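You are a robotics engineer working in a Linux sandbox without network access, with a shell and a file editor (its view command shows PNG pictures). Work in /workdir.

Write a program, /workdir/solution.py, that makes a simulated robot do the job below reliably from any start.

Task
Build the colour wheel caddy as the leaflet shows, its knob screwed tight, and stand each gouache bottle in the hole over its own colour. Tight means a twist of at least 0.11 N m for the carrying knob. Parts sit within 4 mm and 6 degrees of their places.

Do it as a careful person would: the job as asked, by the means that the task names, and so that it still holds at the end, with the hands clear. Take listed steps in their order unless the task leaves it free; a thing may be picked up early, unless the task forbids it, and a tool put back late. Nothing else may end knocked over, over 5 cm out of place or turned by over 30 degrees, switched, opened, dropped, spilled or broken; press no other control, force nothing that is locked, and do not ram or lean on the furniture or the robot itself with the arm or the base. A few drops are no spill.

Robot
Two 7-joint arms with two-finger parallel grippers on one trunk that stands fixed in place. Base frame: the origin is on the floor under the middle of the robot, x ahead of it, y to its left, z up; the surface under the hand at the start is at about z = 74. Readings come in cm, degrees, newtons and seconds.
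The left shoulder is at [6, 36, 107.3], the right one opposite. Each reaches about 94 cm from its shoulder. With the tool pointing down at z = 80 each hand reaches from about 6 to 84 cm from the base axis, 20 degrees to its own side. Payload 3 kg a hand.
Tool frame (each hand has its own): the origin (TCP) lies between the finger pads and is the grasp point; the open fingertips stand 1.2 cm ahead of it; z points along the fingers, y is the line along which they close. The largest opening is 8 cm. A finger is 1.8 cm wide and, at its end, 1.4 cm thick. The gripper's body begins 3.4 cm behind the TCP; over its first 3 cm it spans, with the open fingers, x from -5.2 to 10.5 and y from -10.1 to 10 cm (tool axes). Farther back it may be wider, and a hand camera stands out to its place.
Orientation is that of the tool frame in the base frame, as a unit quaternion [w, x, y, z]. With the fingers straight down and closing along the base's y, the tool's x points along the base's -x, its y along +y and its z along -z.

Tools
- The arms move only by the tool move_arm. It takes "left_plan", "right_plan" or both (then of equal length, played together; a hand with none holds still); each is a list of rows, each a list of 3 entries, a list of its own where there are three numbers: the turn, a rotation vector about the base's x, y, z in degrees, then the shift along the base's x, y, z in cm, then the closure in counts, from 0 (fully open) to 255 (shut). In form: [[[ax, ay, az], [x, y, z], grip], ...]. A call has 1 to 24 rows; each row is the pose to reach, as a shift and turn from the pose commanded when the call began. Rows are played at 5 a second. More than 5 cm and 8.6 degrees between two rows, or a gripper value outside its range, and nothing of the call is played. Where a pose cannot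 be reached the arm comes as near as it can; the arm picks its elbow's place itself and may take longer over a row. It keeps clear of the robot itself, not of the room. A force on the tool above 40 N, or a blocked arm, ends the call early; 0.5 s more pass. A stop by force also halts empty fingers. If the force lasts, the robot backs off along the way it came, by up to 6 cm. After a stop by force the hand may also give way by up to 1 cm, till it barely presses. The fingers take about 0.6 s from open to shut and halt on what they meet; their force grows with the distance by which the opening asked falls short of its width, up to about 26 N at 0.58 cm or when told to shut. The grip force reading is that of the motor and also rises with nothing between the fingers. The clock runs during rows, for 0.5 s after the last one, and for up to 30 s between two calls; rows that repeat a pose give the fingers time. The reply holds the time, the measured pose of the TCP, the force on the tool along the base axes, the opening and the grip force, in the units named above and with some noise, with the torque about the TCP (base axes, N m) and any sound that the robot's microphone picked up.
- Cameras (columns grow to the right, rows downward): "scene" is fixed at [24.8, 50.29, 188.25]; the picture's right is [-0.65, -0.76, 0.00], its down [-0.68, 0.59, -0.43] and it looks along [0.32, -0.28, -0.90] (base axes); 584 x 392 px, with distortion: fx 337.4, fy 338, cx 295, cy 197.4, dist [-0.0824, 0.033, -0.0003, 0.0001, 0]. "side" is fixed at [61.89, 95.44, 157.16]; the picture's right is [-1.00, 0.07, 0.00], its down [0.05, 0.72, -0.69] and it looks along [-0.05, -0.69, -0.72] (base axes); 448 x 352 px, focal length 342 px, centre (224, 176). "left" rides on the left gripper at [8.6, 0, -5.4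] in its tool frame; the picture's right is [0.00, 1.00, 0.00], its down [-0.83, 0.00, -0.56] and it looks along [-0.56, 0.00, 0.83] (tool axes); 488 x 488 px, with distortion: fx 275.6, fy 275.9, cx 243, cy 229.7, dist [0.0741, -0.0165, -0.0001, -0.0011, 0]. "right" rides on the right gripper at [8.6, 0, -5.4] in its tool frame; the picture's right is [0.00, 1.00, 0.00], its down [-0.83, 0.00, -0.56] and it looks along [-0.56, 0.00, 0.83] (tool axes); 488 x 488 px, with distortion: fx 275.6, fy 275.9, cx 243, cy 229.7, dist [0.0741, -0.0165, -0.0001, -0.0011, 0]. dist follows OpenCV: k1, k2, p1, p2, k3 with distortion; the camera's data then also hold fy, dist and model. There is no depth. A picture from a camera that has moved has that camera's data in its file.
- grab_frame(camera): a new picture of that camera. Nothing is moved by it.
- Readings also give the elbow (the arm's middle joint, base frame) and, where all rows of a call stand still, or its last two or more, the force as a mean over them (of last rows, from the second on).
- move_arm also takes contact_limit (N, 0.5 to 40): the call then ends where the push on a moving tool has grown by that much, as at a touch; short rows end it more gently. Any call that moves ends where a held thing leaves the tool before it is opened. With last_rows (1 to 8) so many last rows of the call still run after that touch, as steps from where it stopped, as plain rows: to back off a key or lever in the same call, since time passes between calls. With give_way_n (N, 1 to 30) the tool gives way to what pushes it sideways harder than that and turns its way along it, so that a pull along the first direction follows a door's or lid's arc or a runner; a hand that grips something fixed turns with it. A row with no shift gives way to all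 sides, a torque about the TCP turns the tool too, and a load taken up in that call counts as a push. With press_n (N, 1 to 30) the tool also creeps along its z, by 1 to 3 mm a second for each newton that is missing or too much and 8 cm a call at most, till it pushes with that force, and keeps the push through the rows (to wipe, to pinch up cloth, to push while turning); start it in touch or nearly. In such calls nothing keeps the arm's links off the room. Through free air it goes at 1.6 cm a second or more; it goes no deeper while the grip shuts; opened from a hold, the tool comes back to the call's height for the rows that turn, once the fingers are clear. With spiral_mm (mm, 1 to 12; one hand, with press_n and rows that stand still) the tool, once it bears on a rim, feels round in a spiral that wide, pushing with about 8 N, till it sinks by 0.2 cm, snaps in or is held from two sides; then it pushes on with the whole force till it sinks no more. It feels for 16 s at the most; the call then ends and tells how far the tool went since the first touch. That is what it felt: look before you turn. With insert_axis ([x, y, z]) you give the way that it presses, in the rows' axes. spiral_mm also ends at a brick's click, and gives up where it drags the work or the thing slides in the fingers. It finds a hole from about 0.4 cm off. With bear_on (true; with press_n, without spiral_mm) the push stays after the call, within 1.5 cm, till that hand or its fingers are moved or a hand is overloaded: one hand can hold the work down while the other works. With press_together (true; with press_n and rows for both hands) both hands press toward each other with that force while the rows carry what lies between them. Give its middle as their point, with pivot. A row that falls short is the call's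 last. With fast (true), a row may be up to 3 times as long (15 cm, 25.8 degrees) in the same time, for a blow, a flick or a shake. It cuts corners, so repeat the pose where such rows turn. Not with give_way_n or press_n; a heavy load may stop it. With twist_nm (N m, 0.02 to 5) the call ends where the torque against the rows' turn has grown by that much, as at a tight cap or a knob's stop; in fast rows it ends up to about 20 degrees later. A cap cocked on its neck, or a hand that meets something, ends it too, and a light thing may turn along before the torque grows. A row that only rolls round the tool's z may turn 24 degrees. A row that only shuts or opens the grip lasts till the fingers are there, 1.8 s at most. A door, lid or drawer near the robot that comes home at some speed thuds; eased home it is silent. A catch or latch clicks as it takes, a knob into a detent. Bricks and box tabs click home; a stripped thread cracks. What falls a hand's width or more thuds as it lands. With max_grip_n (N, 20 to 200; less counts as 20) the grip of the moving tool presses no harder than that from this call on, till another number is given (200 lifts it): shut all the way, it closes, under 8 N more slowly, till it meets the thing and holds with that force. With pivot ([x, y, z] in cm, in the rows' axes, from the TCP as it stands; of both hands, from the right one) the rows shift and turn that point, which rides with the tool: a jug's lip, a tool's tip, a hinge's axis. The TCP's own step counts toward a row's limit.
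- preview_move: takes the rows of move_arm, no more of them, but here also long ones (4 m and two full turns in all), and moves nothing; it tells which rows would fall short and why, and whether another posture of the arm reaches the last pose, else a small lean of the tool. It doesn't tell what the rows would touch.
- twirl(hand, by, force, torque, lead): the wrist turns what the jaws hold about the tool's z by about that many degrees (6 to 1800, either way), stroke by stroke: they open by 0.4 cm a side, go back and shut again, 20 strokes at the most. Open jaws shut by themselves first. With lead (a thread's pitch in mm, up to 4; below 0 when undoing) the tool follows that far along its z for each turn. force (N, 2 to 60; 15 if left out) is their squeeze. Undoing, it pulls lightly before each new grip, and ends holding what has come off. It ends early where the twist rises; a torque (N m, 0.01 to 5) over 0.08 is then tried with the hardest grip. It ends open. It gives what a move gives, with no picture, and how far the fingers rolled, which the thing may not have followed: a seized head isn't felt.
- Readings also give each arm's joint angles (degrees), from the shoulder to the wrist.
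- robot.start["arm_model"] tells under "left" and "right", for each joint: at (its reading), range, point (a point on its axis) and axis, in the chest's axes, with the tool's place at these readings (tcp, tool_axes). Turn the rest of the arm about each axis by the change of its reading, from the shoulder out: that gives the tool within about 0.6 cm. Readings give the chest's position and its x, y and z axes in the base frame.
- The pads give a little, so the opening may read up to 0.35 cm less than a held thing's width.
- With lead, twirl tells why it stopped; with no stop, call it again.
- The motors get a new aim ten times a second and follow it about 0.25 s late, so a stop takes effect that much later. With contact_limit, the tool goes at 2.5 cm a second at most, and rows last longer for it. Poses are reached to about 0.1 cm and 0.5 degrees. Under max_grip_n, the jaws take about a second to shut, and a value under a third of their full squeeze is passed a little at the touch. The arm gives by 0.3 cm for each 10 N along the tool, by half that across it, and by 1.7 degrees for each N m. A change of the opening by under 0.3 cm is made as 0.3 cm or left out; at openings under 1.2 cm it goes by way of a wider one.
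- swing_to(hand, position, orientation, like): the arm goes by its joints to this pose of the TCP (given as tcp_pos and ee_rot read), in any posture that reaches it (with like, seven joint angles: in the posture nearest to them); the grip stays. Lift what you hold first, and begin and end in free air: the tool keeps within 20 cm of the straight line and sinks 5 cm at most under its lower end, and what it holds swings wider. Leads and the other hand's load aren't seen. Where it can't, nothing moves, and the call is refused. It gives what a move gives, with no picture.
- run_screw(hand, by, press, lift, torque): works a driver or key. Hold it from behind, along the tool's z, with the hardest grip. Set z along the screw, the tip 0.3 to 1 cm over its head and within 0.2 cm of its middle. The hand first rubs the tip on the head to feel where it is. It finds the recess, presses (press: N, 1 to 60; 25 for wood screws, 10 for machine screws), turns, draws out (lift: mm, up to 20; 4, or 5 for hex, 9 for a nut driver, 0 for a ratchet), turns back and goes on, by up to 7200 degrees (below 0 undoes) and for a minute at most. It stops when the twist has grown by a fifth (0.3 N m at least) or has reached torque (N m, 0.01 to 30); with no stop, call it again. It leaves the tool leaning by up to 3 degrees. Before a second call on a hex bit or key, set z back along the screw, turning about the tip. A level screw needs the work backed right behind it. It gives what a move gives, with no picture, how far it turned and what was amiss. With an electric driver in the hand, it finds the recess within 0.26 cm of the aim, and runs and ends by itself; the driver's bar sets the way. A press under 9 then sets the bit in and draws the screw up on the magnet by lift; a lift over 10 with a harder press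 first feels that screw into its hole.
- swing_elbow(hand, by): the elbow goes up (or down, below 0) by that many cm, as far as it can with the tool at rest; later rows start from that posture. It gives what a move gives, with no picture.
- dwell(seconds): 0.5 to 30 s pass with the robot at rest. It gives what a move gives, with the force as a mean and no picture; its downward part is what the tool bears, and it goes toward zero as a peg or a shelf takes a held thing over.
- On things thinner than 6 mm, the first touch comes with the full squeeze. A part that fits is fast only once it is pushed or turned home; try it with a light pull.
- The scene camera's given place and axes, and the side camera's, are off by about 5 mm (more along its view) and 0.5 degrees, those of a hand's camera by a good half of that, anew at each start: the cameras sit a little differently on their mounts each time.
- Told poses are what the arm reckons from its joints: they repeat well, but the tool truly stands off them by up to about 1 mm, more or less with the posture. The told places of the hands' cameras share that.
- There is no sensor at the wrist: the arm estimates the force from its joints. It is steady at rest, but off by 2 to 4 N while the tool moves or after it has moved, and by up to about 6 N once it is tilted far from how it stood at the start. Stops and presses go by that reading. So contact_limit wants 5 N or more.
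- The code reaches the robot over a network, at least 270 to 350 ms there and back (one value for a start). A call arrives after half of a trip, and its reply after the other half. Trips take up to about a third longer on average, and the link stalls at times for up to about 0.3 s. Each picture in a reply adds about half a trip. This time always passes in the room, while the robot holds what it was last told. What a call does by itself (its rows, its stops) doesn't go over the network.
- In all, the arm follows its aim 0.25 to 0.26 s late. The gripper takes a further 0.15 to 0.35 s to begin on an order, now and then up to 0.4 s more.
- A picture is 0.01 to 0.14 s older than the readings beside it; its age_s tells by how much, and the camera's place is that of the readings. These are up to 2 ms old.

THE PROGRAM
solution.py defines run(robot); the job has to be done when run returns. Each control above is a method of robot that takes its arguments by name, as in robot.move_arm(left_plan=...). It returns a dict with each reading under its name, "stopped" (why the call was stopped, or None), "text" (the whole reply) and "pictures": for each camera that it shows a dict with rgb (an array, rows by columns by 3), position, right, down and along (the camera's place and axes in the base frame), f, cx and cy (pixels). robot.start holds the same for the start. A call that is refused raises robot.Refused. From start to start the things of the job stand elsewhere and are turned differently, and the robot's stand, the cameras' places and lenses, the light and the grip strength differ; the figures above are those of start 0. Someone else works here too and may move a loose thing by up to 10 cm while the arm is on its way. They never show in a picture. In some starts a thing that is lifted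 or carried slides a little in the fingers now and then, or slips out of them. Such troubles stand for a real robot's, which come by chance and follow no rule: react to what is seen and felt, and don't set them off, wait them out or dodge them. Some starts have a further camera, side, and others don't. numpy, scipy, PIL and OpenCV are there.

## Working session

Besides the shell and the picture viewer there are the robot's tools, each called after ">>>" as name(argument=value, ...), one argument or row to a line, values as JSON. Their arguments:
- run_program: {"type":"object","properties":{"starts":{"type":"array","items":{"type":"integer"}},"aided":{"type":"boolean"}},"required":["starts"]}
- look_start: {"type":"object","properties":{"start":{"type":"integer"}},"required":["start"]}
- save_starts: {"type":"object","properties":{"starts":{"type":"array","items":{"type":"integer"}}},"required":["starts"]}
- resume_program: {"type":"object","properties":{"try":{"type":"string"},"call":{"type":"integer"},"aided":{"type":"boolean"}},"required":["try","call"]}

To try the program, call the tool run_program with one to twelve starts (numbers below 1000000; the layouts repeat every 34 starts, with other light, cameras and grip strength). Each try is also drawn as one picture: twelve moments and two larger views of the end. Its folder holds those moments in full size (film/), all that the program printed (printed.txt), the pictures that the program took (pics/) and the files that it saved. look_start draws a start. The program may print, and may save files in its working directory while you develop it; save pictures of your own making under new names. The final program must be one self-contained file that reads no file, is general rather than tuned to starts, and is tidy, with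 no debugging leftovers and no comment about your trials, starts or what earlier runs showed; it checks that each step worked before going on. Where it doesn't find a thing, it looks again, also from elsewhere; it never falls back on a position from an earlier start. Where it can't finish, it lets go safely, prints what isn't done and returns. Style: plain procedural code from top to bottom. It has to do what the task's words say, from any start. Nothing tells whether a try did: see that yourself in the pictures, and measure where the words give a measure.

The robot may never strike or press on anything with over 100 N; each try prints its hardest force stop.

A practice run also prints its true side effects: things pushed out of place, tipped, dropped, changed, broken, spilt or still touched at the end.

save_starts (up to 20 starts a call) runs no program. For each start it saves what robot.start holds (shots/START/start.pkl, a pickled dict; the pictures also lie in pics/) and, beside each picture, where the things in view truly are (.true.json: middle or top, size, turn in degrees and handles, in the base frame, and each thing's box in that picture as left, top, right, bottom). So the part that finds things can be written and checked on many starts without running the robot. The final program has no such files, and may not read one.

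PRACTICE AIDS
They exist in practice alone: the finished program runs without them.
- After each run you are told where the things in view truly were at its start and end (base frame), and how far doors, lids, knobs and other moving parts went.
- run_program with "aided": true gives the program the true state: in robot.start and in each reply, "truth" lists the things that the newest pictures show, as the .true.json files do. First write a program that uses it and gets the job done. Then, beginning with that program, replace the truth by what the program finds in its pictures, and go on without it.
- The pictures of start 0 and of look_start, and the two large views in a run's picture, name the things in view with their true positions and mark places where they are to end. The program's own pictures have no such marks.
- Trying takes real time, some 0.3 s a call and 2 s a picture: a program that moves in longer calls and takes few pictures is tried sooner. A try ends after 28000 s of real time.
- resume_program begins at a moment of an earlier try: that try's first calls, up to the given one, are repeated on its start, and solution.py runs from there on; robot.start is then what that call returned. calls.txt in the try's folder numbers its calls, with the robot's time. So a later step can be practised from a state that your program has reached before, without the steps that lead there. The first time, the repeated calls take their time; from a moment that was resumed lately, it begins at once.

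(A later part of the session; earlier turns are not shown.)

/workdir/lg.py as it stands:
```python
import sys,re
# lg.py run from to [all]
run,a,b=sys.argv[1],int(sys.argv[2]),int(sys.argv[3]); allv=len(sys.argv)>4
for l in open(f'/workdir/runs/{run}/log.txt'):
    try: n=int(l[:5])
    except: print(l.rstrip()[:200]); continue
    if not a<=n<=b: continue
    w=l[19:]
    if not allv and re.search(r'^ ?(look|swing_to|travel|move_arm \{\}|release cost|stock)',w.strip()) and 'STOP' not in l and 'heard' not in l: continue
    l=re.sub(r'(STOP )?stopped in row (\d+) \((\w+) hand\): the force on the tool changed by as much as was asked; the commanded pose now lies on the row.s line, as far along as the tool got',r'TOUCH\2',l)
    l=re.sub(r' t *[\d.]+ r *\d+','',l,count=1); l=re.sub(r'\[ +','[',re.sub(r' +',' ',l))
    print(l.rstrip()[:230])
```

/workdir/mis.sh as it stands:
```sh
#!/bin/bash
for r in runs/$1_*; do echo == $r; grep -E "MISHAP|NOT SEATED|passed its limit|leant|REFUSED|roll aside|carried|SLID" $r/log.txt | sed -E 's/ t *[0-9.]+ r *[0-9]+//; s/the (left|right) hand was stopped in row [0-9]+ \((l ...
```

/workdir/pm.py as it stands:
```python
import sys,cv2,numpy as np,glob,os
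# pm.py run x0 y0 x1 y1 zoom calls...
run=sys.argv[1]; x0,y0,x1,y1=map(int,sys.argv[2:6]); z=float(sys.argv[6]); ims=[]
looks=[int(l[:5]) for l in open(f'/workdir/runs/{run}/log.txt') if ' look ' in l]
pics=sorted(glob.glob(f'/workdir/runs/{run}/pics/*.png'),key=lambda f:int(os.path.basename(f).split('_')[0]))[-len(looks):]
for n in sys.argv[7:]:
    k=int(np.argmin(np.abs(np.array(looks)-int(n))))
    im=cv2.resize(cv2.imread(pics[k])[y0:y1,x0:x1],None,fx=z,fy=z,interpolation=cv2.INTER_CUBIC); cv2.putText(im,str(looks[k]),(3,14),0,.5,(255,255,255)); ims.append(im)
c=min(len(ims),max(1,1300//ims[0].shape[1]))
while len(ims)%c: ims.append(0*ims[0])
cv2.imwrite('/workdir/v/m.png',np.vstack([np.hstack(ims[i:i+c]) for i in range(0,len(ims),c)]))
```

```bash
cd /workdir && python3 lg.py 041_start224 241 256 all | cut -c1-170; python3 lg.py 041_start224 78 100 | cut -c1-210; python3 pm.py 041_start224 0 0 488 488 0.88 241 254 256; grep -l "passed its limit" runs/*/log.txt; grep -h "passed its limit" runs/*/log.txt | cut -c1-200
```

```text
 241 look right
 241 hold pillar same 0.23 TRUE[spacer e[0.05 0.12 -0.12] tilt 0.4/0]
 241 hold pillar 0.06 [-0.02 -0.01 0.03] turn [0.08 -0.34 -0.08] score 0.78/0.64 gain 0.11/0.06 TRUE[spacer e[0.05 0.12 -0.12] tilt 0.4/0]
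 241 base [0.05 0.04 -0.02] 0.00 score 0.85 257 TRUE[colour e[0.01 0.09 -0.07] tilt 0.0/0]
 242 move_arm {'contact_limit': 8} r [67.64, 15.09, 81.45] F [-0.9, -0.6, -0.4] w 1.29
 243 move_arm {'contact_limit': 8} r [67.64, 15.1, 81.03] F [-0.4, -0.8, 1.4] w 1.29
 244 move_arm {'contact_limit': 6} r [67.79, 15.18, 80.55] F [-0.8, -0.6, 1.3] w 1.29 TOUCH10
 245 move_arm {'contact_limit': 6} r [67.71, 15.11, 80.55] F [-1.9, -0.3, -1.1] w 1.29 TOUCH6
 245 feel [0. 0. 0.] at [0.03 -0.01 0.63] tool [0.01 -0.03] [-1.9, -0.3, -1.1]
 246 move_arm {} r [67.57, 15.2, 81.15] F [-1.3, -1.1, -2.0] w 1.29
 247 move_arm {} r [67.69, 15.07, 80.82] F [-2.4, -1.7, 0.2] w 1.29
 248 move_arm {'contact_limit': 6} r [67.67, 15.13, 79.92] F [-0.9, -1.1, 1.7] w 1.29 TOUCH13
 249 move_arm {'contact_limit': 6} r [67.67, 15.11, 79.92] F [-1.6, -0.9, 1.6] w 1.29 TOUCH5
 249 feel [-0.06 0.02 0. ] at [-0.01 -0.01 0. ] tool [-0.02 0. ] [-1.6, -0.9, 1.6]
 250 move_arm {} r [70.5, 16.45, 89.21] F [-0.79, -0.04, 3.32] w 3.48 STOP stopped in row 2 (right hand): the force on the tool passed its limit at 430 N (the readings ar
 251 move_arm {} r [70.48, 16.31, 90.99] F [-1.0, 0.3, -0.7] w 2.29 {'stops so far': '1, the hardest at 430 N'}
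 252 move_arm {} r [70.51, 16.42, 91.76] F [-0.9, 0.7, -1.3] w 2.29 {'stops so far': '1, the hardest at 430 N'}
 253 move_arm {} r [70.52, 16.41, 95.21] F [-2.2, 0.7, 0.2] w 2.29 {'stops so far': '1, the hardest at 430 N'}
 254 look right
 255 move_arm {} r [70.52, 16.43, 101.24] F [-0.9, -1.9, 0.5] w 2.29 {'stops so far': '1, the hardest at 430 N'}
 256 look right
 256 base [-0.13 -0.05 -0.02] 0.22 score 0.15 18 TRUE[colour e[-1.42 2.04 -0.09] tilt 0.0/0]
 256 seated? pillar 3 [0. 0. 0.] tilt 0.0 score 0.00 0 TRUE[spacer e[0.02 0.22 -2.13] tilt 0.0/0]
 256 CHECKPOINT ['pillar 3']
 256 PLAN pillar None [56.05 37.36 76.99] tilt 0 left ((4.5, 20, 0, 1.8), (0)) cost 1.6 pillar 4 [72.77 16.4 75.55] 0.0
 256 travel right [30. -38. 134.] level 13.5 detour 0 room 2.3 q [-5. -49. 0. 120. -0. 109. -5.]
 78 plates [(([74.5, 54.6, 75. ]), 0, (0.93), 1553), (([74.5, 54.6, 75. ]), 0, (0.82), 1553), (([64. , 59.7, 74.9]), 0, (0.19), 1325), (([64. , 59.7, 74.9]), 0, (0.19), 1320), (([70.7, 65.6, 74.9]), 0, (0.18), 
 78 knob merits [(([68.2, -6.1, 75.9]), 81, (0.72))]
 78 pillar scores [(([56., 37.]), 0, (0.76)), (([55., 56.]), 0, (0.71)), (([51., 46.]), 0, (0.64)), (([55., 5.]), 90, (0.58)), (([58., 39.]), 0, (0.42)), (([75., -43.]), 86, (0.42)), (([58., 44.]), 0, (0.4))]
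 78 CHECKPOINT []
 84 follow pillar None [55.02 5.02 74.36] moved [-0.03 0.03 -0.05] tilt 88.7 score 0.65 TRUE[spacer e[-0.08 0.02 -0.14] tilt 88.7/90]
 84 PLAN pillar None [55.02 5.02 74.33] tilt 90 left ((4.6, -44, (0.9178125466090891), 2.0), (0)) cost 9.8 pillar 1 [72.27 20.8 75.54] 0.0
 88 follow pillar None [55.06 4.98 74.41] moved [0.04 -0.04 0.07] tilt 89.3 score 0.70 TRUE[spacer e[-0.04 -0.02 -0.09] tilt 89.3/90]
 88 follow bottle teal [69.48 0.44 79.24] moved [0.04 -0.04 0.18] tilt 0.0 score 0.76 TRUE[teal e[-0.02 -0.06 0.24] tilt 0.0/0]
 88 follow knob None [68.18 -6.09 76.1 ] moved [-0.02 -0.02 0.23] tilt 80.2 score 0.76 TRUE[carrying e[-0.12 -0.09 0.2 ] tilt 80.2/80]
 90 follow pillar None [55.07 4.98 74.45] moved [0.01 0. 0.11] tilt 89.7 score 0.71 TRUE[spacer e[-0.03 -0.02 -0.05] tilt 89.7/90]
 91 move_arm {'contact_limit': 9} l [53.34, 4.68, 75.33] F [1.9, 2.8, 7.9] w 3.37
 92 at grip [0. -0. 0.14] 0.67 TRUE[spacer e[-0.03 -0.02 -0.02] tilt 89.7/90] tcp err [-0.08 0.03 0.08]
 97 hold pillar same 0.83 TRUE[spacer e[-0.15 -0.05 -0.14] tilt 90.4/90]
runs/022_start16/log.txt
runs/023_start20/log.txt
runs/025_start28/log.txt
runs/028_start31/log.txt
runs/036_start150/log.txt
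runs/041_start224/log.txt
 373 t 610.1 r 610 move_arm {'press_n': 10, 'twist_nm': 0.3} r [77.03, -2.7, 86.58] F [-3.1, -2.8, 0.8] w 3.31 STOP stopped in row 5 (right hand): the force on the tool passed its limit at 50 N (the r
 117 t 206.9 r 205 move_arm {'contact_limit': 9} r [46.06, 0.12, 75.04] F [-0.8, -1.7, 2.1] w 3.4 STOP stopped in row 3 (right hand): the force on the tool passed its limit at 40 N (the readings are f
 479 t 888.9 r1309 move_arm {'press_n': 7} r [58.86, -49.0, 77.48] F [0.9, 1.9, -0.6] w 1.77 STOP stopped in row 17 (right hand): the force on the tool passed its limit at 40 N (the readings are from 
 278 t 544.6 r 684 move_arm {'contact_limit': 9} l [75.83, -0.2, 79.69] F [0.3, 0.8, 1.4] w 3.54 STOP stopped in row 7 (left hand): the force on the tool passed its limit at 40 N (the readings are fro
 279 t 545.7 r 686 MISHAP the fingers met something by the pillar (stopped in row 7 (left hand): the force on the tool passed its limit at 40 N (the readings are from after the stop); the commanded po
 841 t1891.3 r2474 move_arm {} r [72.15, -9.45, 96.7] F [0.7, 0.1, -1.1] w 2.34 STOP stopped in row 1 (right hand): the force on the tool passed its limit at 56 N (the readings are from after the stop
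 250 t 496.6 r 632 move_arm {} r [70.5, 16.45, 89.21] F [-0.79, -0.04, 3.32] w 3.48 STOP stopped in row 2 (right hand): the force on the tool passed its limit at 430 N (the readings are from after the
```

View /workdir/v/m.png

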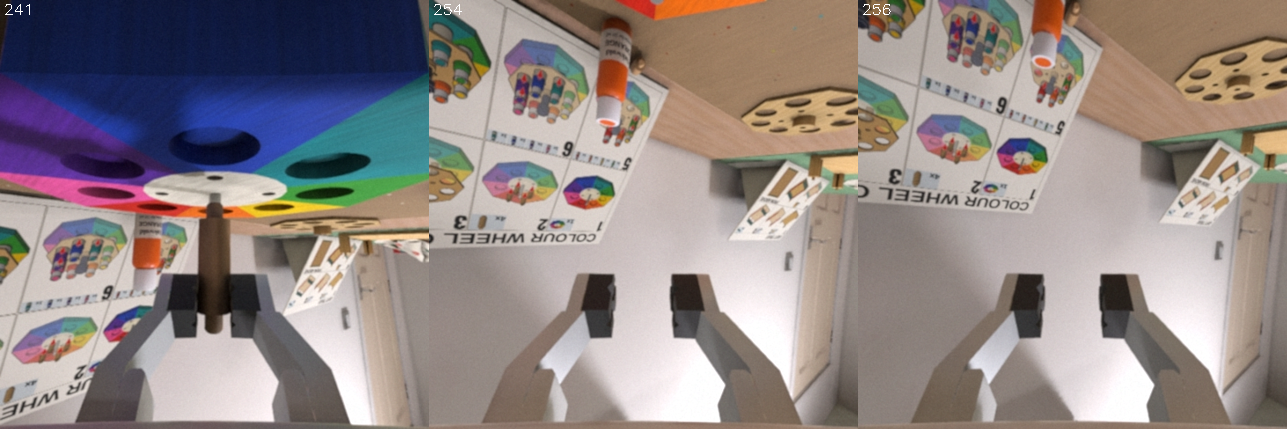

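```bash
cd /workdir; ls; wc -l src/*; ./mis.sh 041 200 | tail -80
```

```text
build.py
cal.pkl
caldata.pkl
cam.py
dbg.py
drops.py
e.py
e1.py
e2.py
e3.py
e4.py
e5.py
e6.py
ed.py
exp
feelstat.py
kn.py
kn2.py
kn3.py
lay.py
lg.py
mis.sh
mont.py
off.py
pics
pm.py
runs
sh.py
shots
sm.sh
solution.py
src
src_bak10
src_bak8
start0
sv.py
t.py
t1.py
t10.py
t11.py
t12.py
t13.py
t14.py
t15.py
t16.py
t17.py
t18.py
t19.py
t2.py
t20.py
t21.py
t22.py
t23.py
t24.py
t25.py
t26.py
t27.py
t28.py
t3.py
t4.py
t40.py
t41.py
t42.py
t43.py
t44.py
t45.py
t46.py
t47.py
t48.py
t49.py
t5.py
t50.py
t51.py
t52.py
t53.py
t54.py
t55.py
t56.py
t57.py
t58.py
t59.py
t6.py
t60.py
t7.py
t8.py
t9.py
t_cloth.py
t_w.py
truth.py
v
why.py
x_drop.py
x_fresh.py
x_knob.py
   183 src/a_head.py
   172 src/b_vision.py
   470 src/c_find.py
   290 src/d_arm.py
   300 src/e_stock.py
   624 src/f_handle.py
   183 src/g_run.py
  2222 total
== runs/041_start216
  94 carried [-3.04  0.   -0.  ] [-2.97 -0.01  0.02]
== runs/041_start217
 458 MISHAP the bottle has slipped out of the fingers
 514 MISHAP the bottle has slipped out of the fingers
 632 MISHAP there is no way to bring the bottle to its place
 646 MISHAP there is no way to bring the bottle to its place
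 660 MISHAP there is no way to bring the bottle to its place
 674 MISHAP there is no way to bring the bottle to its place
 688 MISHAP there is no way to bring the bottle to its place
 702 MISHAP there is no way to bring the bottle to its place
 716 MISHAP there is no way to bring the bottle to its place
 730 MISHAP there is no way to bring the bottle to its place
== runs/041_start218
 184 REFUSED [  48.   60.   -0.   65.   -8.   13. -171.] [12. 51.  0. 68. 41. 79. 59.] [47.5, 60.3, -0.1, 64.4, -8.1, 13.6, -170.4]
 185 REFUSED [  48.   60.   -0.   65.   -8.   13. -171.] [ 30.  56.  -0.  66.  16.  46. -56.] [47.5, 60.3, -0.1, 64.4, -8.1, 13.6, -170.4]
 188 REFUSED [ 30.  56.  -0.  66.  16.  46. -56.] [12. 51.  0. 68. 41. 79. 59.] [30.8, 55.6, -1.7, 66.2, 18.3, 46.4, -56.6]
== runs/041_start219
 137 hold pillar SLID 0.19 [0.04 0.03 0.17] turn [ 0.28  0.6  -0.17] score 0.78/0.81 gain 0.50/-0.41 TRUE[spacer e[ 0.16 -0.06  0.27] tilt 0.3/0]
 167 hold pillar SLID 0.11 [ 0.04 -0.01  0.1 ] turn [ 0.22 -0.01 -0.08] score 0.73/0.59 gain 0.37/-0.36 TRUE[spacer e[ 0.04 -0.01  0.12] tilt 0.1/0]
== runs/041_start220
  87 carried [-6.02 -2.02  0.  ] [-6.   -2.04  0.  ]
 561 MISHAP the bottle has slipped out of the fingers
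 678 carried [5.79 2.23 0.  ] [5.7  2.26 0.06]
== runs/041_start221
 253 MISHAP the knob is not where it was
 444 MISHAP the bottle has slipped out of the fingers
 613 hold bottle SLID 0.10 [-0.04  0.05  0.02] turn [ 0.06  0.42 -0.23] score 0.63/0.66 gain 0.37/-0.35 TRUE[green e[-0.01  0.04  0.19] tilt 89.6/90]
 698 MISHAP the bottle has slipped out of the fingers
 893 MISHAP the held thing left the tool
 894 MISHAP the bottle has slipped out of the fingers
== runs/041_start222
  29 MISHAP the base could not be measured
  57 MISHAP the base could not be measured
== runs/041_start223
 689 REFUSED [  17.   59.    0.   63.  -15.   29. -154.] [44. 43.  0. 81. 21. 79. 36.] [16.2, 59.0, 1.6, 63.4, -17.2, 29.6, -152.8]
== runs/041_start224
 186 MISHAP the pillar does not go in
 250 move_arm {} r [70.5, 16.45, 89.21] F [-0.79, -0.04, 3.32] w 3.48 STOP stopped in row 2 (right hand): the force on the tool passed its limit at 430 N (the readings are from after the stop)
 273 MISHAP the caddy is not where it was
 310 NOT SEATED pillar 3
 735 REFUSED [  30.   54.    0.   58.   -7.   49. -161.] [ 9. 52.  0. 55. 16. 86. 50.] [30.4, 53.4, -0.3, 59.1, -6.7, 48.5, -160.8]
 736 REFUSED [  30.   54.    0.   58.   -7.   49. -161.] [ 20.  53.   0.  57.   4.  67. -55.] [30.4, 53.4, -0.3, 59.1, -6.7, 48.5, -160.8]
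== runs/041_start225
 161 hold pillar SLID 0.10 [-0.01 -0.    0.1 ] turn [ 0.05 -0.2   0.03] score 0.76/0.64 gain 0.36/-0.43 TRUE[spacer e[0.   0.05 0.19] tilt 0.3/1]
 430 MISHAP the bottle has slipped out of the fingers
 529 MISHAP the bottle has slipped out of the fingers
 599 hold bottle SLID 0.30 [-0.02 -0.   -0.01] turn [ 0.03 -3.01  0.16] score 0.59/0.67 gain 0.43/-0.41 TRUE[green e[ 0.04 -0.14  0.05] tilt 0.2/3]
 601 hold bottle SLID 2.06 [-2.04  0.1  -0.05] turn [-0.09  0.28 -0.43] score 0.52/0.59 gain 0.48/-0.48 TRUE[green e[-0.02 -0.33  2.99] tilt 0.1/0]
== runs/041_start226
 400 MISHAP the bottle has slipped out of the fingers
 461 REFUSED [ 25.  44.  -0.  69. -46.  93. -56.] [23. 52.  0. 59. 55. 71. 78.] [25.3, 44.6, -0.8, 68.8, -45.4, 93.1, -56.7]
 463 REFUSED [24. 48.  0. 64.  5. 82. 11.] [23. 52.  0. 59. 55. 71. 78.] [22.6, 48.6, 2.0, 63.4, 3.4, 82.4, 11.2]
== runs/041_start227
 515 hold bottle SLID 0.59 [-0.03  0.01  0.27] turn [ 0.   -3.82  0.02] score 0.66/0.56 gain 0.42/-0.42 TRUE[green e[0.02 0.04 0.08] tilt 90.0/94]
 553 hold bottle SLID 0.29 [-0.05 -0.05 -0.15] turn [-0.  -1.5 -0. ] score 0.59/0.44 gain 0.40/-0.17 TRUE[green e[-0.06  0.36  0.09] tilt 0.2/4]
```

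```bash
cd /workdir; cat src/a_head* src/d_arm*
```

```text
"""Build the colour wheel caddy and stand each gouache bottle over its own colour.

Lengths are in cm and angles in degrees. A thing is a dict with its kind, its
origin "c" and its axes "R" (z runs along its own upright axis).
"""
from functools import partial

import cv2
import numpy as np
from scipy.optimize import least_squares, linear_sum_assignment
from scipy.spatial.transform import Rotation

UP = np.array([0.0, 0.0, 1.0])
HANDS = ("left", "right")
SIDE = {"left": 1, "right": -1}
TOOL_DOWN = np.diag([-1.0, 1.0, -1.0])
STRAIGHT_ELBOW, LINK_RADIUS, RELEASE_SLACK, SNUG, ROLLING_WIDTH = 38, 6.2, 0.9, 0.5, 1.8
CAMERA_AT = np.array([8.6, 0.0, -5.4])
CAMERA_AXES = np.array([[0, 1, 0], [-0.8281, 0, -0.5607], [-0.5607, 0, 0.8281]])

# The paints' hues, in the order of the base's sectors (anticlockwise from above), and the leaflet's steps.
HUE = {"red": 6, "orange": 23, "yellow": 47, "green": 113, "teal": 184, "blue": 230, "purple": 266, "pink": 332}
PILLARS = ("pillar 1", "pillar 2", "pillar 3", "pillar 4")
STEPS = (PILLARS, ("plate",), ("knob",), ("green", "yellow", "orange", "red"), ("pink", "purple", "blue", "teal"))
SLOTS = sum(STEPS, ())
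ROD_GRIP, KNOB_GRIP, KNOB_TWIST, EASY_REACH, AWKWARD, MISHAP_LIMIT = 6.5, 5.2, 0.3, 73.5, 11, 30
MISHAP_LIMIT = 9  #D

# Nominal sizes; one common scale is measured on the base.
BASE_APOTHEM, PLATE_APOTHEM = 10.5, 9.1
BOTTLE_RING, PIN_RING, PLATE_HOLE = 6.774, 3.39, 1.67
BASE_THICK, PLATE_THICK, BOARD_THICK = 2.2, 0.6, 0.6
POCKET_DEPTH, PEG, PILLAR_BODY, BOSS = 0.87, 0.8, 4.0, 1.6
BOARD_HALF, DESK_HEIGHT, DESK_FRONT = (17.0, 40.0), 74.0, 42.0
LEAFLET_HALF, LEAFLET_TALL, LEAFLET_LEAN = 21.0, 29.7, 22.5
HOLDERS_AT, HOLDERS_HALF = np.array([-12.35, 26.2, 0]), np.array([1.7, 9.9, 1.25])
# Each kind as a stack of cylinders (from, to, radius) along its z, and the rims (z, radius) that show.
STACK = {"pillar": [(0, 0.8, 0.36), (0.8, 4.8, 0.75), (4.8, 5.6, 0.36)],
         "bottle": [(0, 7.2, 1.58), (7.2, 10.0, 1.27)],
         "knob": [(0, 3.95, 1.07), (3.95, 6.15, 1.72), (6.15, 6.5, 1.3)],
         "plate": [(-0.6, 0, 9.5), (0, 1.6, 1.59)],
         "base": [(-2.2, 0, 11.0), (0, 7.4, 0.36)],
         "board": [], "leaflet": []}
RIMS = {"pillar": [(0, 0.3), (0.8, 0.75), (4.8, 0.75), (5.6, 0.3)],
        "bottle": [(0.05, 1.58), (1.1, 1.58), (4.25, 1.58), (7.6, 1.27), (10.0, 1.27), (10.0, 0.89)],
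        "knob": [(0, 1.07), (6.5, 1.3)]}

# The part of the desk that is searched, as a grid.
CELL = 0.2
GRID = np.stack(np.meshgrid(np.arange(22, 112, CELL), np.arange(-78, 76, CELL), [0.0], indexing="ij"), -1)[:, :, 0]

state = {}


# ---------------------------------------------------------------- geometry

def norm(v):
    return np.linalg.norm(v, axis=-1)


def unit(v):
    v = np.asarray(v, float)
    return v / np.maximum(norm(v), 1e-9)[..., None]


def flat(v):
    return np.asarray(v, float) * [1, 1, 0]


def polar(radius, angle):
    a = np.radians(angle)
    return np.stack([radius * np.cos(a), radius * np.sin(a), 0 * (radius * a)], -1)


def heading(v):
    return np.degrees(np.arctan2(v[..., 1], v[..., 0]))


def wrap(angle, period=360):
    return (angle + period / 2) % period - period / 2


def turn(vector):
    return Rotation.from_rotvec(np.radians(vector)).as_matrix()


def turn_vector(R):
    return np.degrees(Rotation.from_matrix(R).as_rotvec())


def angle_between(a, b):
    return np.degrees(np.arccos(np.clip((unit(a) * unit(b)).sum(-1), -1, 1)))


def turn_onto(a, b):
    """The shortest turn that takes direction a to direction b."""
    return turn(unit(np.cross(a, b)) * angle_between(a, b))


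def tool_axes(yaw, pitch=0):
    """Fingers down; a positive pitch points them toward the hand camera's side."""
    return turn([0, 0, yaw]) @ turn([0, pitch, 0]) @ TOOL_DOWN


def make(kind, c, R=None, **more):
    return dict(kind=kind, c=np.array(c, float), R=np.eye(3) if R is None else R, **more)


def point_on(thing, local):
    return thing["c"] + state["scale"] * np.asarray(local, float) @ thing["R"].T


def placed(P, R, points):
    return P[:, None] + np.einsum("nij,kj->nki", R, points)


def in_tool(thing, P, R):
    return dict(thing, c=(thing["c"] - P) @ R, R=R.T @ thing["R"])


def in_room(thing, P, R):
    return dict(thing, c=P + R @ thing["c"], R=R @ thing["R"])


def length(kind):
    return STACK[kind][-1][1]


def middle(thing):
    return point_on(thing, [0, 0, length(thing["kind"]) / 2 if thing["kind"] in RIMS else 0])


def lying(kind, centre, yaw, rise=0):
    R = turn([0, 0, yaw]) @ turn([0, 90 - rise, 0])
    return make(kind, centre - state["scale"] * length(kind) / 2 * R[:, 2], R)


def tilt(thing):
    return angle_between(thing["R"][:, 2], UP)


def cylinders(thing):
    """A thing as cylinders (foot, axis, height, radius, middles of the holes that one can see through)."""
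    s, kind = state["scale"], thing["kind"]
    holes = point_on(thing, polar(BOTTLE_RING, np.arange(8) * 45.0)) if kind == "plate" else ()
    return [(point_on(thing, [0, 0, a]), thing["R"][:, 2], (b - a) * s, r * s, holes if a < 0 else ()) for a, b, r in STACK[kind]]


def solids_of(things, but=None):
    return [c for t in things if t is not but for c in cylinders(t)]


def cylinder_distance(points, foot, axis, height, radius):
    p = points - foot
    a = p @ axis
    out = np.sqrt(np.maximum((p * p).sum(-1) - a * a, 0)) - radius
    a = np.abs(a - height / 2) - height / 2
    return np.hypot(np.maximum(a, 0), np.maximum(out, 0)) + np.minimum(np.maximum(a, out), 0)


def box_distance(points, centre, R, half):
    d = np.abs((points - centre) @ R) - half
    return norm(np.maximum(d, 0)) + np.minimum(d.max(-1), 0)


def hidden(points, eye, solids, slack):
    """Which points lie behind one of the cylinders, each shrunk by the slack."""
    out = np.zeros(len(points), bool)
    ray = eye - points
    for foot, axis, height, radius, holes in solids:
        p = points - foot
        a, da = p @ axis, ray @ axis + 1e-9
        t1, t2 = (slack - a) / da, (height - slack - a) / da
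        lo, hi = np.maximum(np.minimum(t1, t2), 0), np.minimum(np.maximum(t1, t2), 1)
        p, d = p - a[:, None] * axis, ray - da[:, None] * axis
        t = np.clip(-(p * d).sum(1) / ((d * d).sum(1) + 1e-9), lo, hi)
        behind = (lo < hi) & (norm(p + t[:, None] * d) < radius - slack)
        for hole in holes:
            gaps = [norm(np.cross(points + t[:, None] * ray - hole, axis)) for t in (lo, hi)]
            behind &= np.maximum(*gaps) > PLATE_HOLE * state["scale"] - 0.1
        out |= behind
    return out


# ---------------------------------------------------------------- the arms and the room around them

def forward(hand, q):
    """Tool places and axes, and the joints' points and axes, for a batch of joint angles."""
    model, chest = state["arms"][hand], state["chest"]
    R, shift, points, axes = np.tile(np.eye(3), (len(q), 1, 1)), np.zeros((len(q), 3)), [], []
    for j, (axis, point) in enumerate(zip(unit(model["axis"]), np.array(model["point"]))):
        points.append(R @ point + shift)
        axes.append(R @ axis)
        joint = turn((q[:, j] - model["at"][j])[:, None] * axis)
        shift = shift + np.einsum("nij,nj->ni", R, point - joint @ point)
        R = R @ joint
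    return R @ model["tcp"] + shift + chest, R @ np.array(model["tool_axes"]).T, np.stack(points, 1) + chest, np.stack(axes, 1)


def shoulder(hand):
    return state["chest"] + state["arms"][hand]["point"][0]


def inverse(hand, P, R, seed=None):
    """Elbow-up joint angles for a batch of tool poses, and whether they reach them."""
    limits = np.array(state["arms"][hand]["range"]) + [4, -4]
    limits[3, 0] = STRAIGHT_ELBOW
    if seed is None:
        bearing = heading(P - 21 * R[:, :, 2] - shoulder(hand))
        roll = SIDE[hand] * (heading(R[:, :, 1]) - 90 - bearing)
        seed = np.tile([0.0, 15, 0, 110, 0, 50, 0], (len(P), 1))
        seed[:, 0], seed[:, 6] = -SIDE[hand] * bearing, limits[6].mean() + wrap(roll - limits[6].mean())
    q = np.array(seed, float)
    for left in range(28, -1, -1):
        p, r, points, axes = forward(hand, q)
        miss = np.c_[P - p, 20 * np.radians(turn_vector(R @ r.transpose(0, 2, 1)))]
        J = np.concatenate([np.cross(axes, p[:, None] - points), 20 * axes], 2)
        solve = J @ np.linalg.inv(J.transpose(0, 2, 1) @ J + np.eye(6))
        drift = np.radians(q) * [0, 0, -0.5, 0, 0, 0, 0] * (left > 5)
        step = drift + np.einsum("nij,nj->ni", solve, miss - np.einsum("nji,nj->ni", J, drift))
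        step /= np.maximum(1, np.abs(step).max(1, keepdims=True) / 0.4)
        q = np.clip(q + np.degrees(step), limits[:, 0], limits[:, 1])
    return q, norm(miss) < 0.1


def hand_points(width):
    """Points on the hand in the tool frame, with the room that each wants around it."""
    fingers = [(x * wide, side * (width / 2 + y * thick), z) for side in (-1, 1) for x in (-1, 0, 1) for y in (0, 0.5, 1)
               for z, wide, thick in ((1.08, 0.9, 1.4), (0.54, 0.9, 1.4), (0, 0.9, 1.5), (-1.1, 1, 1.9), (-2.3, 1.05, 2.3))]
    body = [(x, y, -3.6) for x in np.linspace(-2, 2, 5) for y in np.linspace(-10.2, 10.2, 21)]
    body += [(x * wide, y, z) for x in (-1, 1) for y in np.linspace(-10.2, 10.2, 9) for z, wide in ((-5.5, 2.6), (-8, 3), (-11, 3.3))]
    body += [(x, y, -3.9) for x in (-5.2, -4.1, -3, 3, 4, 5, 6, 7.1, 8.2, 9.3, 10.5) for y in (-1.7, -0.6, 0.6, 1.7)]
    body += [(x, y, z) for x in (-5.2, 10.5) for y in (-1.7, 1.7) for z in (-6, -8)]
    body += [p + z * UP for p in polar(5.4, np.arange(12) * 30.0) for z in (-11, -14, -17, -20, -23.5, -27, -30)]
    body += [(x, y, z) for x in (-2.5, 2.5) for y in (-9.5, 9.5) for z in (-13, -16.5)]
    return np.array(fingers + body, float), np.r_[np.full(len(fingers), 0.1), np.full(len(body), 0.45)]


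def rim_points(thing):
    rims = [circle([0, 0, z], r, 8 + 2 * int(r))[0] for a, b, r in STACK[thing["kind"]] for z in (a, (a + b) / 2, b)]
    return point_on(thing, np.concatenate(rims))


def link_points(hand, q):
    """Middles of balls, LINK_RADIUS wide, that cover an arm from the elbow to the wrist; the forearm bulges toward the other arm."""
    _, _, joints, axes = forward(hand, q)
    elbow, wrist, inward = joints[:, 3], joints[:, 4], -SIDE[hand] * axes[:, 5] * np.sign(state["arms"][hand]["axis"][5][1])
    shares = ((1, 0), (0.5, 0), (0.25, 0), (0, 0), (0.45, 4), (0.3, 6.5), (0.15, 7), (0, 7.5), (0, 4))
    return np.stack([wrist + share * (elbow - wrist) + bulge * inward for share, bulge in shares] + [joints[:, 6]], 1)


def solid_distance(points, solids):
    """From points to the nearest cylinder; far ones are skipped."""
    distance = np.full(points.shape[:-1], 9.0)
    lo, hi = points.reshape(-1, 3).min(0), points.reshape(-1, 3).max(0)
    for foot, axis, height, radius, _ in solids:
        centre, extent = foot + axis * height / 2, np.abs(axis) * height / 2 + radius * np.sqrt(np.maximum(1 - axis ** 2, 0)) + 9
        if (centre + extent > lo).all() and (centre - extent < hi).all():
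            near = (np.abs(points - centre) < extent).all(-1)
            distance[near] = np.minimum(distance[near], cylinder_distance(points[near], foot, axis, height, radius))
    return distance


def room_distance(hand, points, things):
    """From points, grouped by pose, to the furniture, the robot's other parts and some things."""
    other = HANDS[1 - HANDS.index(hand)]
    robot = [(flat(shoulder(h)), UP, shoulder(h)[2] + 10, 12, ()) for h in HANDS] + [(park_place(other) - 2 * UP, UP, 40, 13, ())]
    distance = solid_distance(points, solids_of(things) + robot)
    if not state["leaflet"]:
        return np.minimum(distance, points[..., 2] - state["desk"] - 12)
    board, scale = state["board"], state["scale"]
    local = (points - board["c"]) @ board["R"]
    back = (state["leaflet"]["c"] - board["c"]) @ board["R"][:, 0] + 19
    return np.min([distance, points[..., 2] - state["desk"], leaflet_distance(points) - 0.7, holder_distance(points),
                   box_distance(local, -UP, np.eye(3), [scale * BOARD_HALF[0], scale * BOARD_HALF[1], 1]),
                   local[..., 1] - state["desk ends"][0] - 1, state["desk ends"][1] + 6 - local[..., 1], back - local[..., 0]], axis=0)


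def pose_costs(hand, P, R, width, things, rise=0, leeway=0):
    """How awkward each tool pose is; infinite where it collides or, up to a rise above it, is out of reach."""
    points, room = hand_points(width)
    world, cost = placed(P, R, points), np.full(len(P), np.inf)
    clear = room_distance(hand, world, things) - room
    finger = room < 0.2
    ok = np.flatnonzero(clear.min(1) > -leeway)
    if not len(ok):
        return cost
    q, reached = inverse(hand, P[ok], R[ok])
    if rise:
        reached &= inverse(hand, P[ok] + rise * UP, R[ok], q)[1]
    limits = np.array(state["arms"][hand]["range"])
    links = room_distance(hand, link_points(hand, q), things).min(1) - LINK_RADIUS
    cloth = np.maximum(on_grid(state["cloth"], world[ok]) - world[ok, :, 2], 0)
    value = (3 * ramp(clear[ok][:, finger].min(1), 0.9, 0) ** 2 + 3 * ramp(clear[ok][:, ~finger].min(1), 2, 0) ** 2
             + 1.5 * cloth[:, finger].max(1) + 0.7 * cloth[:, ~finger].max(1)
             + 2 * ramp(q[:, 3], 65, STRAIGHT_ELBOW) ** 2 + np.abs(q[:, 4]) / 100 + 3 * ramp(np.abs(q[:, 4]), 110, 140)
             + np.abs(q[:, 6] - limits[6].mean()) / 400 + 3 * ramp(q[:, 0], 45, 75)
             + 2 * ramp(np.minimum(q - limits[:, 0], limits[:, 1] - q).min(1), 25, 4) ** 2 + 3 * ramp(links, 2, 0) ** 2)
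    cost[ok] = np.where(reached & (links > -leeway), value, np.inf)
    return cost


# ---------------------------------------------------------------- moving

def command(name, **arguments):
    state["reading"] = getattr(state["robot"], name)(**arguments)
    note(name, {k: v for k, v in arguments.items() if k not in ("left_plan", "right_plan", "like", "orientation", "position")}, brief=1)  #D
    held = state["held"]
    if held and opening(held["hand"]) < 0.4 * held["width"]:
        state["held"], state["fallen"] = None, held["kind"]
        raise RuntimeError(f"the {held['kind']} has slipped out of the fingers")
    return state["reading"]


def pose(hand):
    w, x, y, z = state["reading"][hand + "_ee_rot"]
    return np.array(state["reading"][hand + "_tcp_pos"], float), Rotation.from_quat([x, y, z, w]).as_matrix()


def opening(hand):
    return state["reading"][hand + "_gripper_width"]


def move(hand, P, R=None, step=3.0, rest=0, ease=1, **options):
    """Go straight to a pose, slowing down if ease is above 1; tells why the move was stopped, if it was."""
    here, axes = pose(hand)
    shift, spin = P - here, np.zeros(3) if R is None else turn_vector(R @ axes.T)
    count = int(np.clip(np.ceil(ease * max(norm(shift) / step, norm(spin) / 7)), 1, 24 - rest))
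    rows = [[list(spin * share), list(shift * share), state["grip"][hand]] for share in 1 - (np.arange(count)[::-1] / count) ** ease]
    reply = command("move_arm", **{hand + "_plan": rows + rows[-1:] * rest}, **options)
    if "leant on" in reply["text"] or "blocked" in (reply["stopped"] or ""):
        back = unit(here - pose(hand)[0]) + 2 * UP
        command("move_arm", **{hand + "_plan": [[[0, 0, 0], list(back * share), state["grip"][hand]] for share in (0.5, 1)]})
        raise RuntimeError(f"the {hand} arm touched something")
    return reply["stopped"]


def free_move(hand, P, R=None, step=3.0):
    """A move that is meant to touch nothing."""
    for _ in range(2):
        stopped = move(hand, P, R, step)
        if stopped:
            raise RuntimeError(f"the {hand} hand was {stopped}")
        if norm(pose(hand)[0] - P) < 0.6:
            return
    raise RuntimeError(f"the {hand} hand did not get where it should")


def set_opening(hand, width):
    state["grip"][hand] = int(np.clip(255 * (1 - width / 8), 0, 255))
    move(hand, pose(hand)[0], rest=2)


def shut(hand):
    state["grip"][hand] = 255
    move(hand, pose(hand)[0], rest=4)


def all_things():
    return caddy() + state["loose"]


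def path_room(hand, postures, points):
    """The least room on the way by the joints from posture to posture."""
    q = np.concatenate([np.linspace(a, b, 2 + int(np.abs(b - a).max() / 2.5)) for a, b in zip(postures, postures[1:])])
    P, R, _, _ = forward(hand, q)
    room = room_distance(hand, placed(P, R, points), all_things()).min(1)
    return np.minimum(room, room_distance(hand, link_points(hand, q), all_things()).min(1) - LINK_RADIUS)


def swing(hand, start, end):
    """Go by the joints from one posture to another, in halves if the robot refuses the whole."""
    P, R, _, _ = forward(hand, end[None])
    x, y, z, w = Rotation.from_matrix(R[0]).as_quat()
    try:
        stopped = command("swing_to", hand=hand, position=list(P[0]), orientation=[w, x, y, z], like=list(end))["stopped"]
    except state["robot"].Refused:
        note("REFUSED", start.round(), end.round(), state["reading"][hand + "_joint angles"], count=1)  #D
        if np.abs(end - start).max() < 25:
            return free_move(hand, P[0], R[0])
        swing(hand, start, (start + end) / 2)
        return swing(hand, (start + end) / 2, end)
    if stopped:
        raise RuntimeError(f"the {hand} arm's swing was stopped ({stopped})")


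def travel(hand, P, R):
    """Rise straight up, swing over everything to above a pose, and sink straight to it."""
    here, axes = pose(hand)
    points = hand_points(opening(hand))[0]
    if state["held"]:
        points = np.r_[points, rim_points(state["held"])]
    hang = [-(points @ r[2]).min() for r in (axes, R)]
    middle_way = shoulder(hand) + polar(44, heading((here + P) / 2 - shoulder(hand)))
    now, best = np.array([state["reading"][hand + "_joint angles"]]), None
    for detour, level in [(d, z) for d in (0, 1) for z in (13.5, 17.5, 22, 27)]:
        places = [p + UP * max(0, state["desk"] + level + h - p[2]) for p, h in zip((here, P), hang)]
        turned = [axes, R]
        if detour:
            places.insert(1, flat(middle_way) + UP * (state["desk"] + level + max(hang) + 4))
            turned.insert(1, tool_axes(heading(R[:, 1]) - 90))
        q, reached = inverse(hand, np.array(places), np.array(turned))
        if places[0][2] > here[2] + 0.3:
            q[:1], reached[:1] = inverse(hand, places[0][None], axes[None], now)
        else:
            q[0], reached[0] = now[0], True
        if reached.all():
            room = path_room(hand, q, points)
            wanted = min(2.0, room[0] - 0.3, room[-1] - 0.3)
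            if best is None or room.min() > best[0]:
                best = room.min(), places, q
            if room.min() > max(wanted, 0.5):
                best = room.min(), places, q
                break
    if best is None or best[0] < 0:
        raise RuntimeError(f"no clear way for the {hand} hand")
    _, places, q = best
    note("travel", hand, P, "level", level, "detour", detour, "room %.1f" % best[0], "q", q[-1].round())  #D
    if places[0][2] > here[2] + 0.3:
        free_move(hand, places[0], axes, 4)
    for start, end in zip(q, q[1:]):
        swing(hand, start, end)
    if places[-1][2] > P[2] + 0.3:
        free_move(hand, P, R, 4)


def park_place(hand):
    return np.array([30, 38 * SIDE[hand], DESK_HEIGHT + 60])


def park(hand):
    if norm(pose(hand)[0] - park_place(hand)) > 2:
        travel(hand, park_place(hand), tool_axes(0))


def make_way_for(hand):
    park(HANDS[1 - HANDS.index(hand)])


def look(hand):
    picture = state["robot"].grab_frame(camera=hand)["pictures"][hand]
    note("look", hand, count=1)  #D
    return make_view(picture, hand, opening(hand))


def look_at(point, count, hands=HANDS, height=24.0):
    """Pictures of a place from several sides, taken by the hand that gets there best."""
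    yaws, pitches = (a.ravel() for a in np.meshgrid(np.arange(0, 360, 30.0), [20, 10, 0, -12, -25, -40]))
    R = np.array([tool_axes(yaw, pitch) for yaw, pitch in zip(yaws, pitches)])
    eyes = flat(point) + (state["desk"] + height) * UP - polar((state["desk"] + height - point[2]) * np.tan(np.radians(20 - pitches)), yaws)
    P = eyes - R @ CAMERA_AT
    costs = {h: pose_costs(h, P, R, 8, all_things()) + np.abs(pitches) / 30 for h in hands}
    hand = min(hands, key=lambda h: np.sort(np.minimum(costs[h], 20))[:12].sum() - 4 * (norm(pose(h)[0] - park_place(h)) > 2))
    traits, chosen = np.c_[eyes / 12, R[:, :, 0], 2.5 * R[:, :, 2]], []
    for _ in range(count):
        novelty = np.min([np.minimum(norm(traits - traits[k]), 2) for k in chosen] + [np.full(len(P), 2)], axis=0)
        merit = 2 * novelty - costs[hand]
        if np.isfinite(merit.max()):
            chosen.append(int(merit.argmax()))
    if chosen:
        make_way_for(hand)
        widen(hand)
    views = []
    for k in sorted(chosen, key=lambda k: wrap(yaws[k] - heading(point - shoulder(hand)) + 45 * SIDE[hand])):
        travel(hand, P[k], R[k])
        views.append(look(hand))
    return views


def widen(hand):
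    if state["grip"][hand]:
        set_opening(hand, 8)
```

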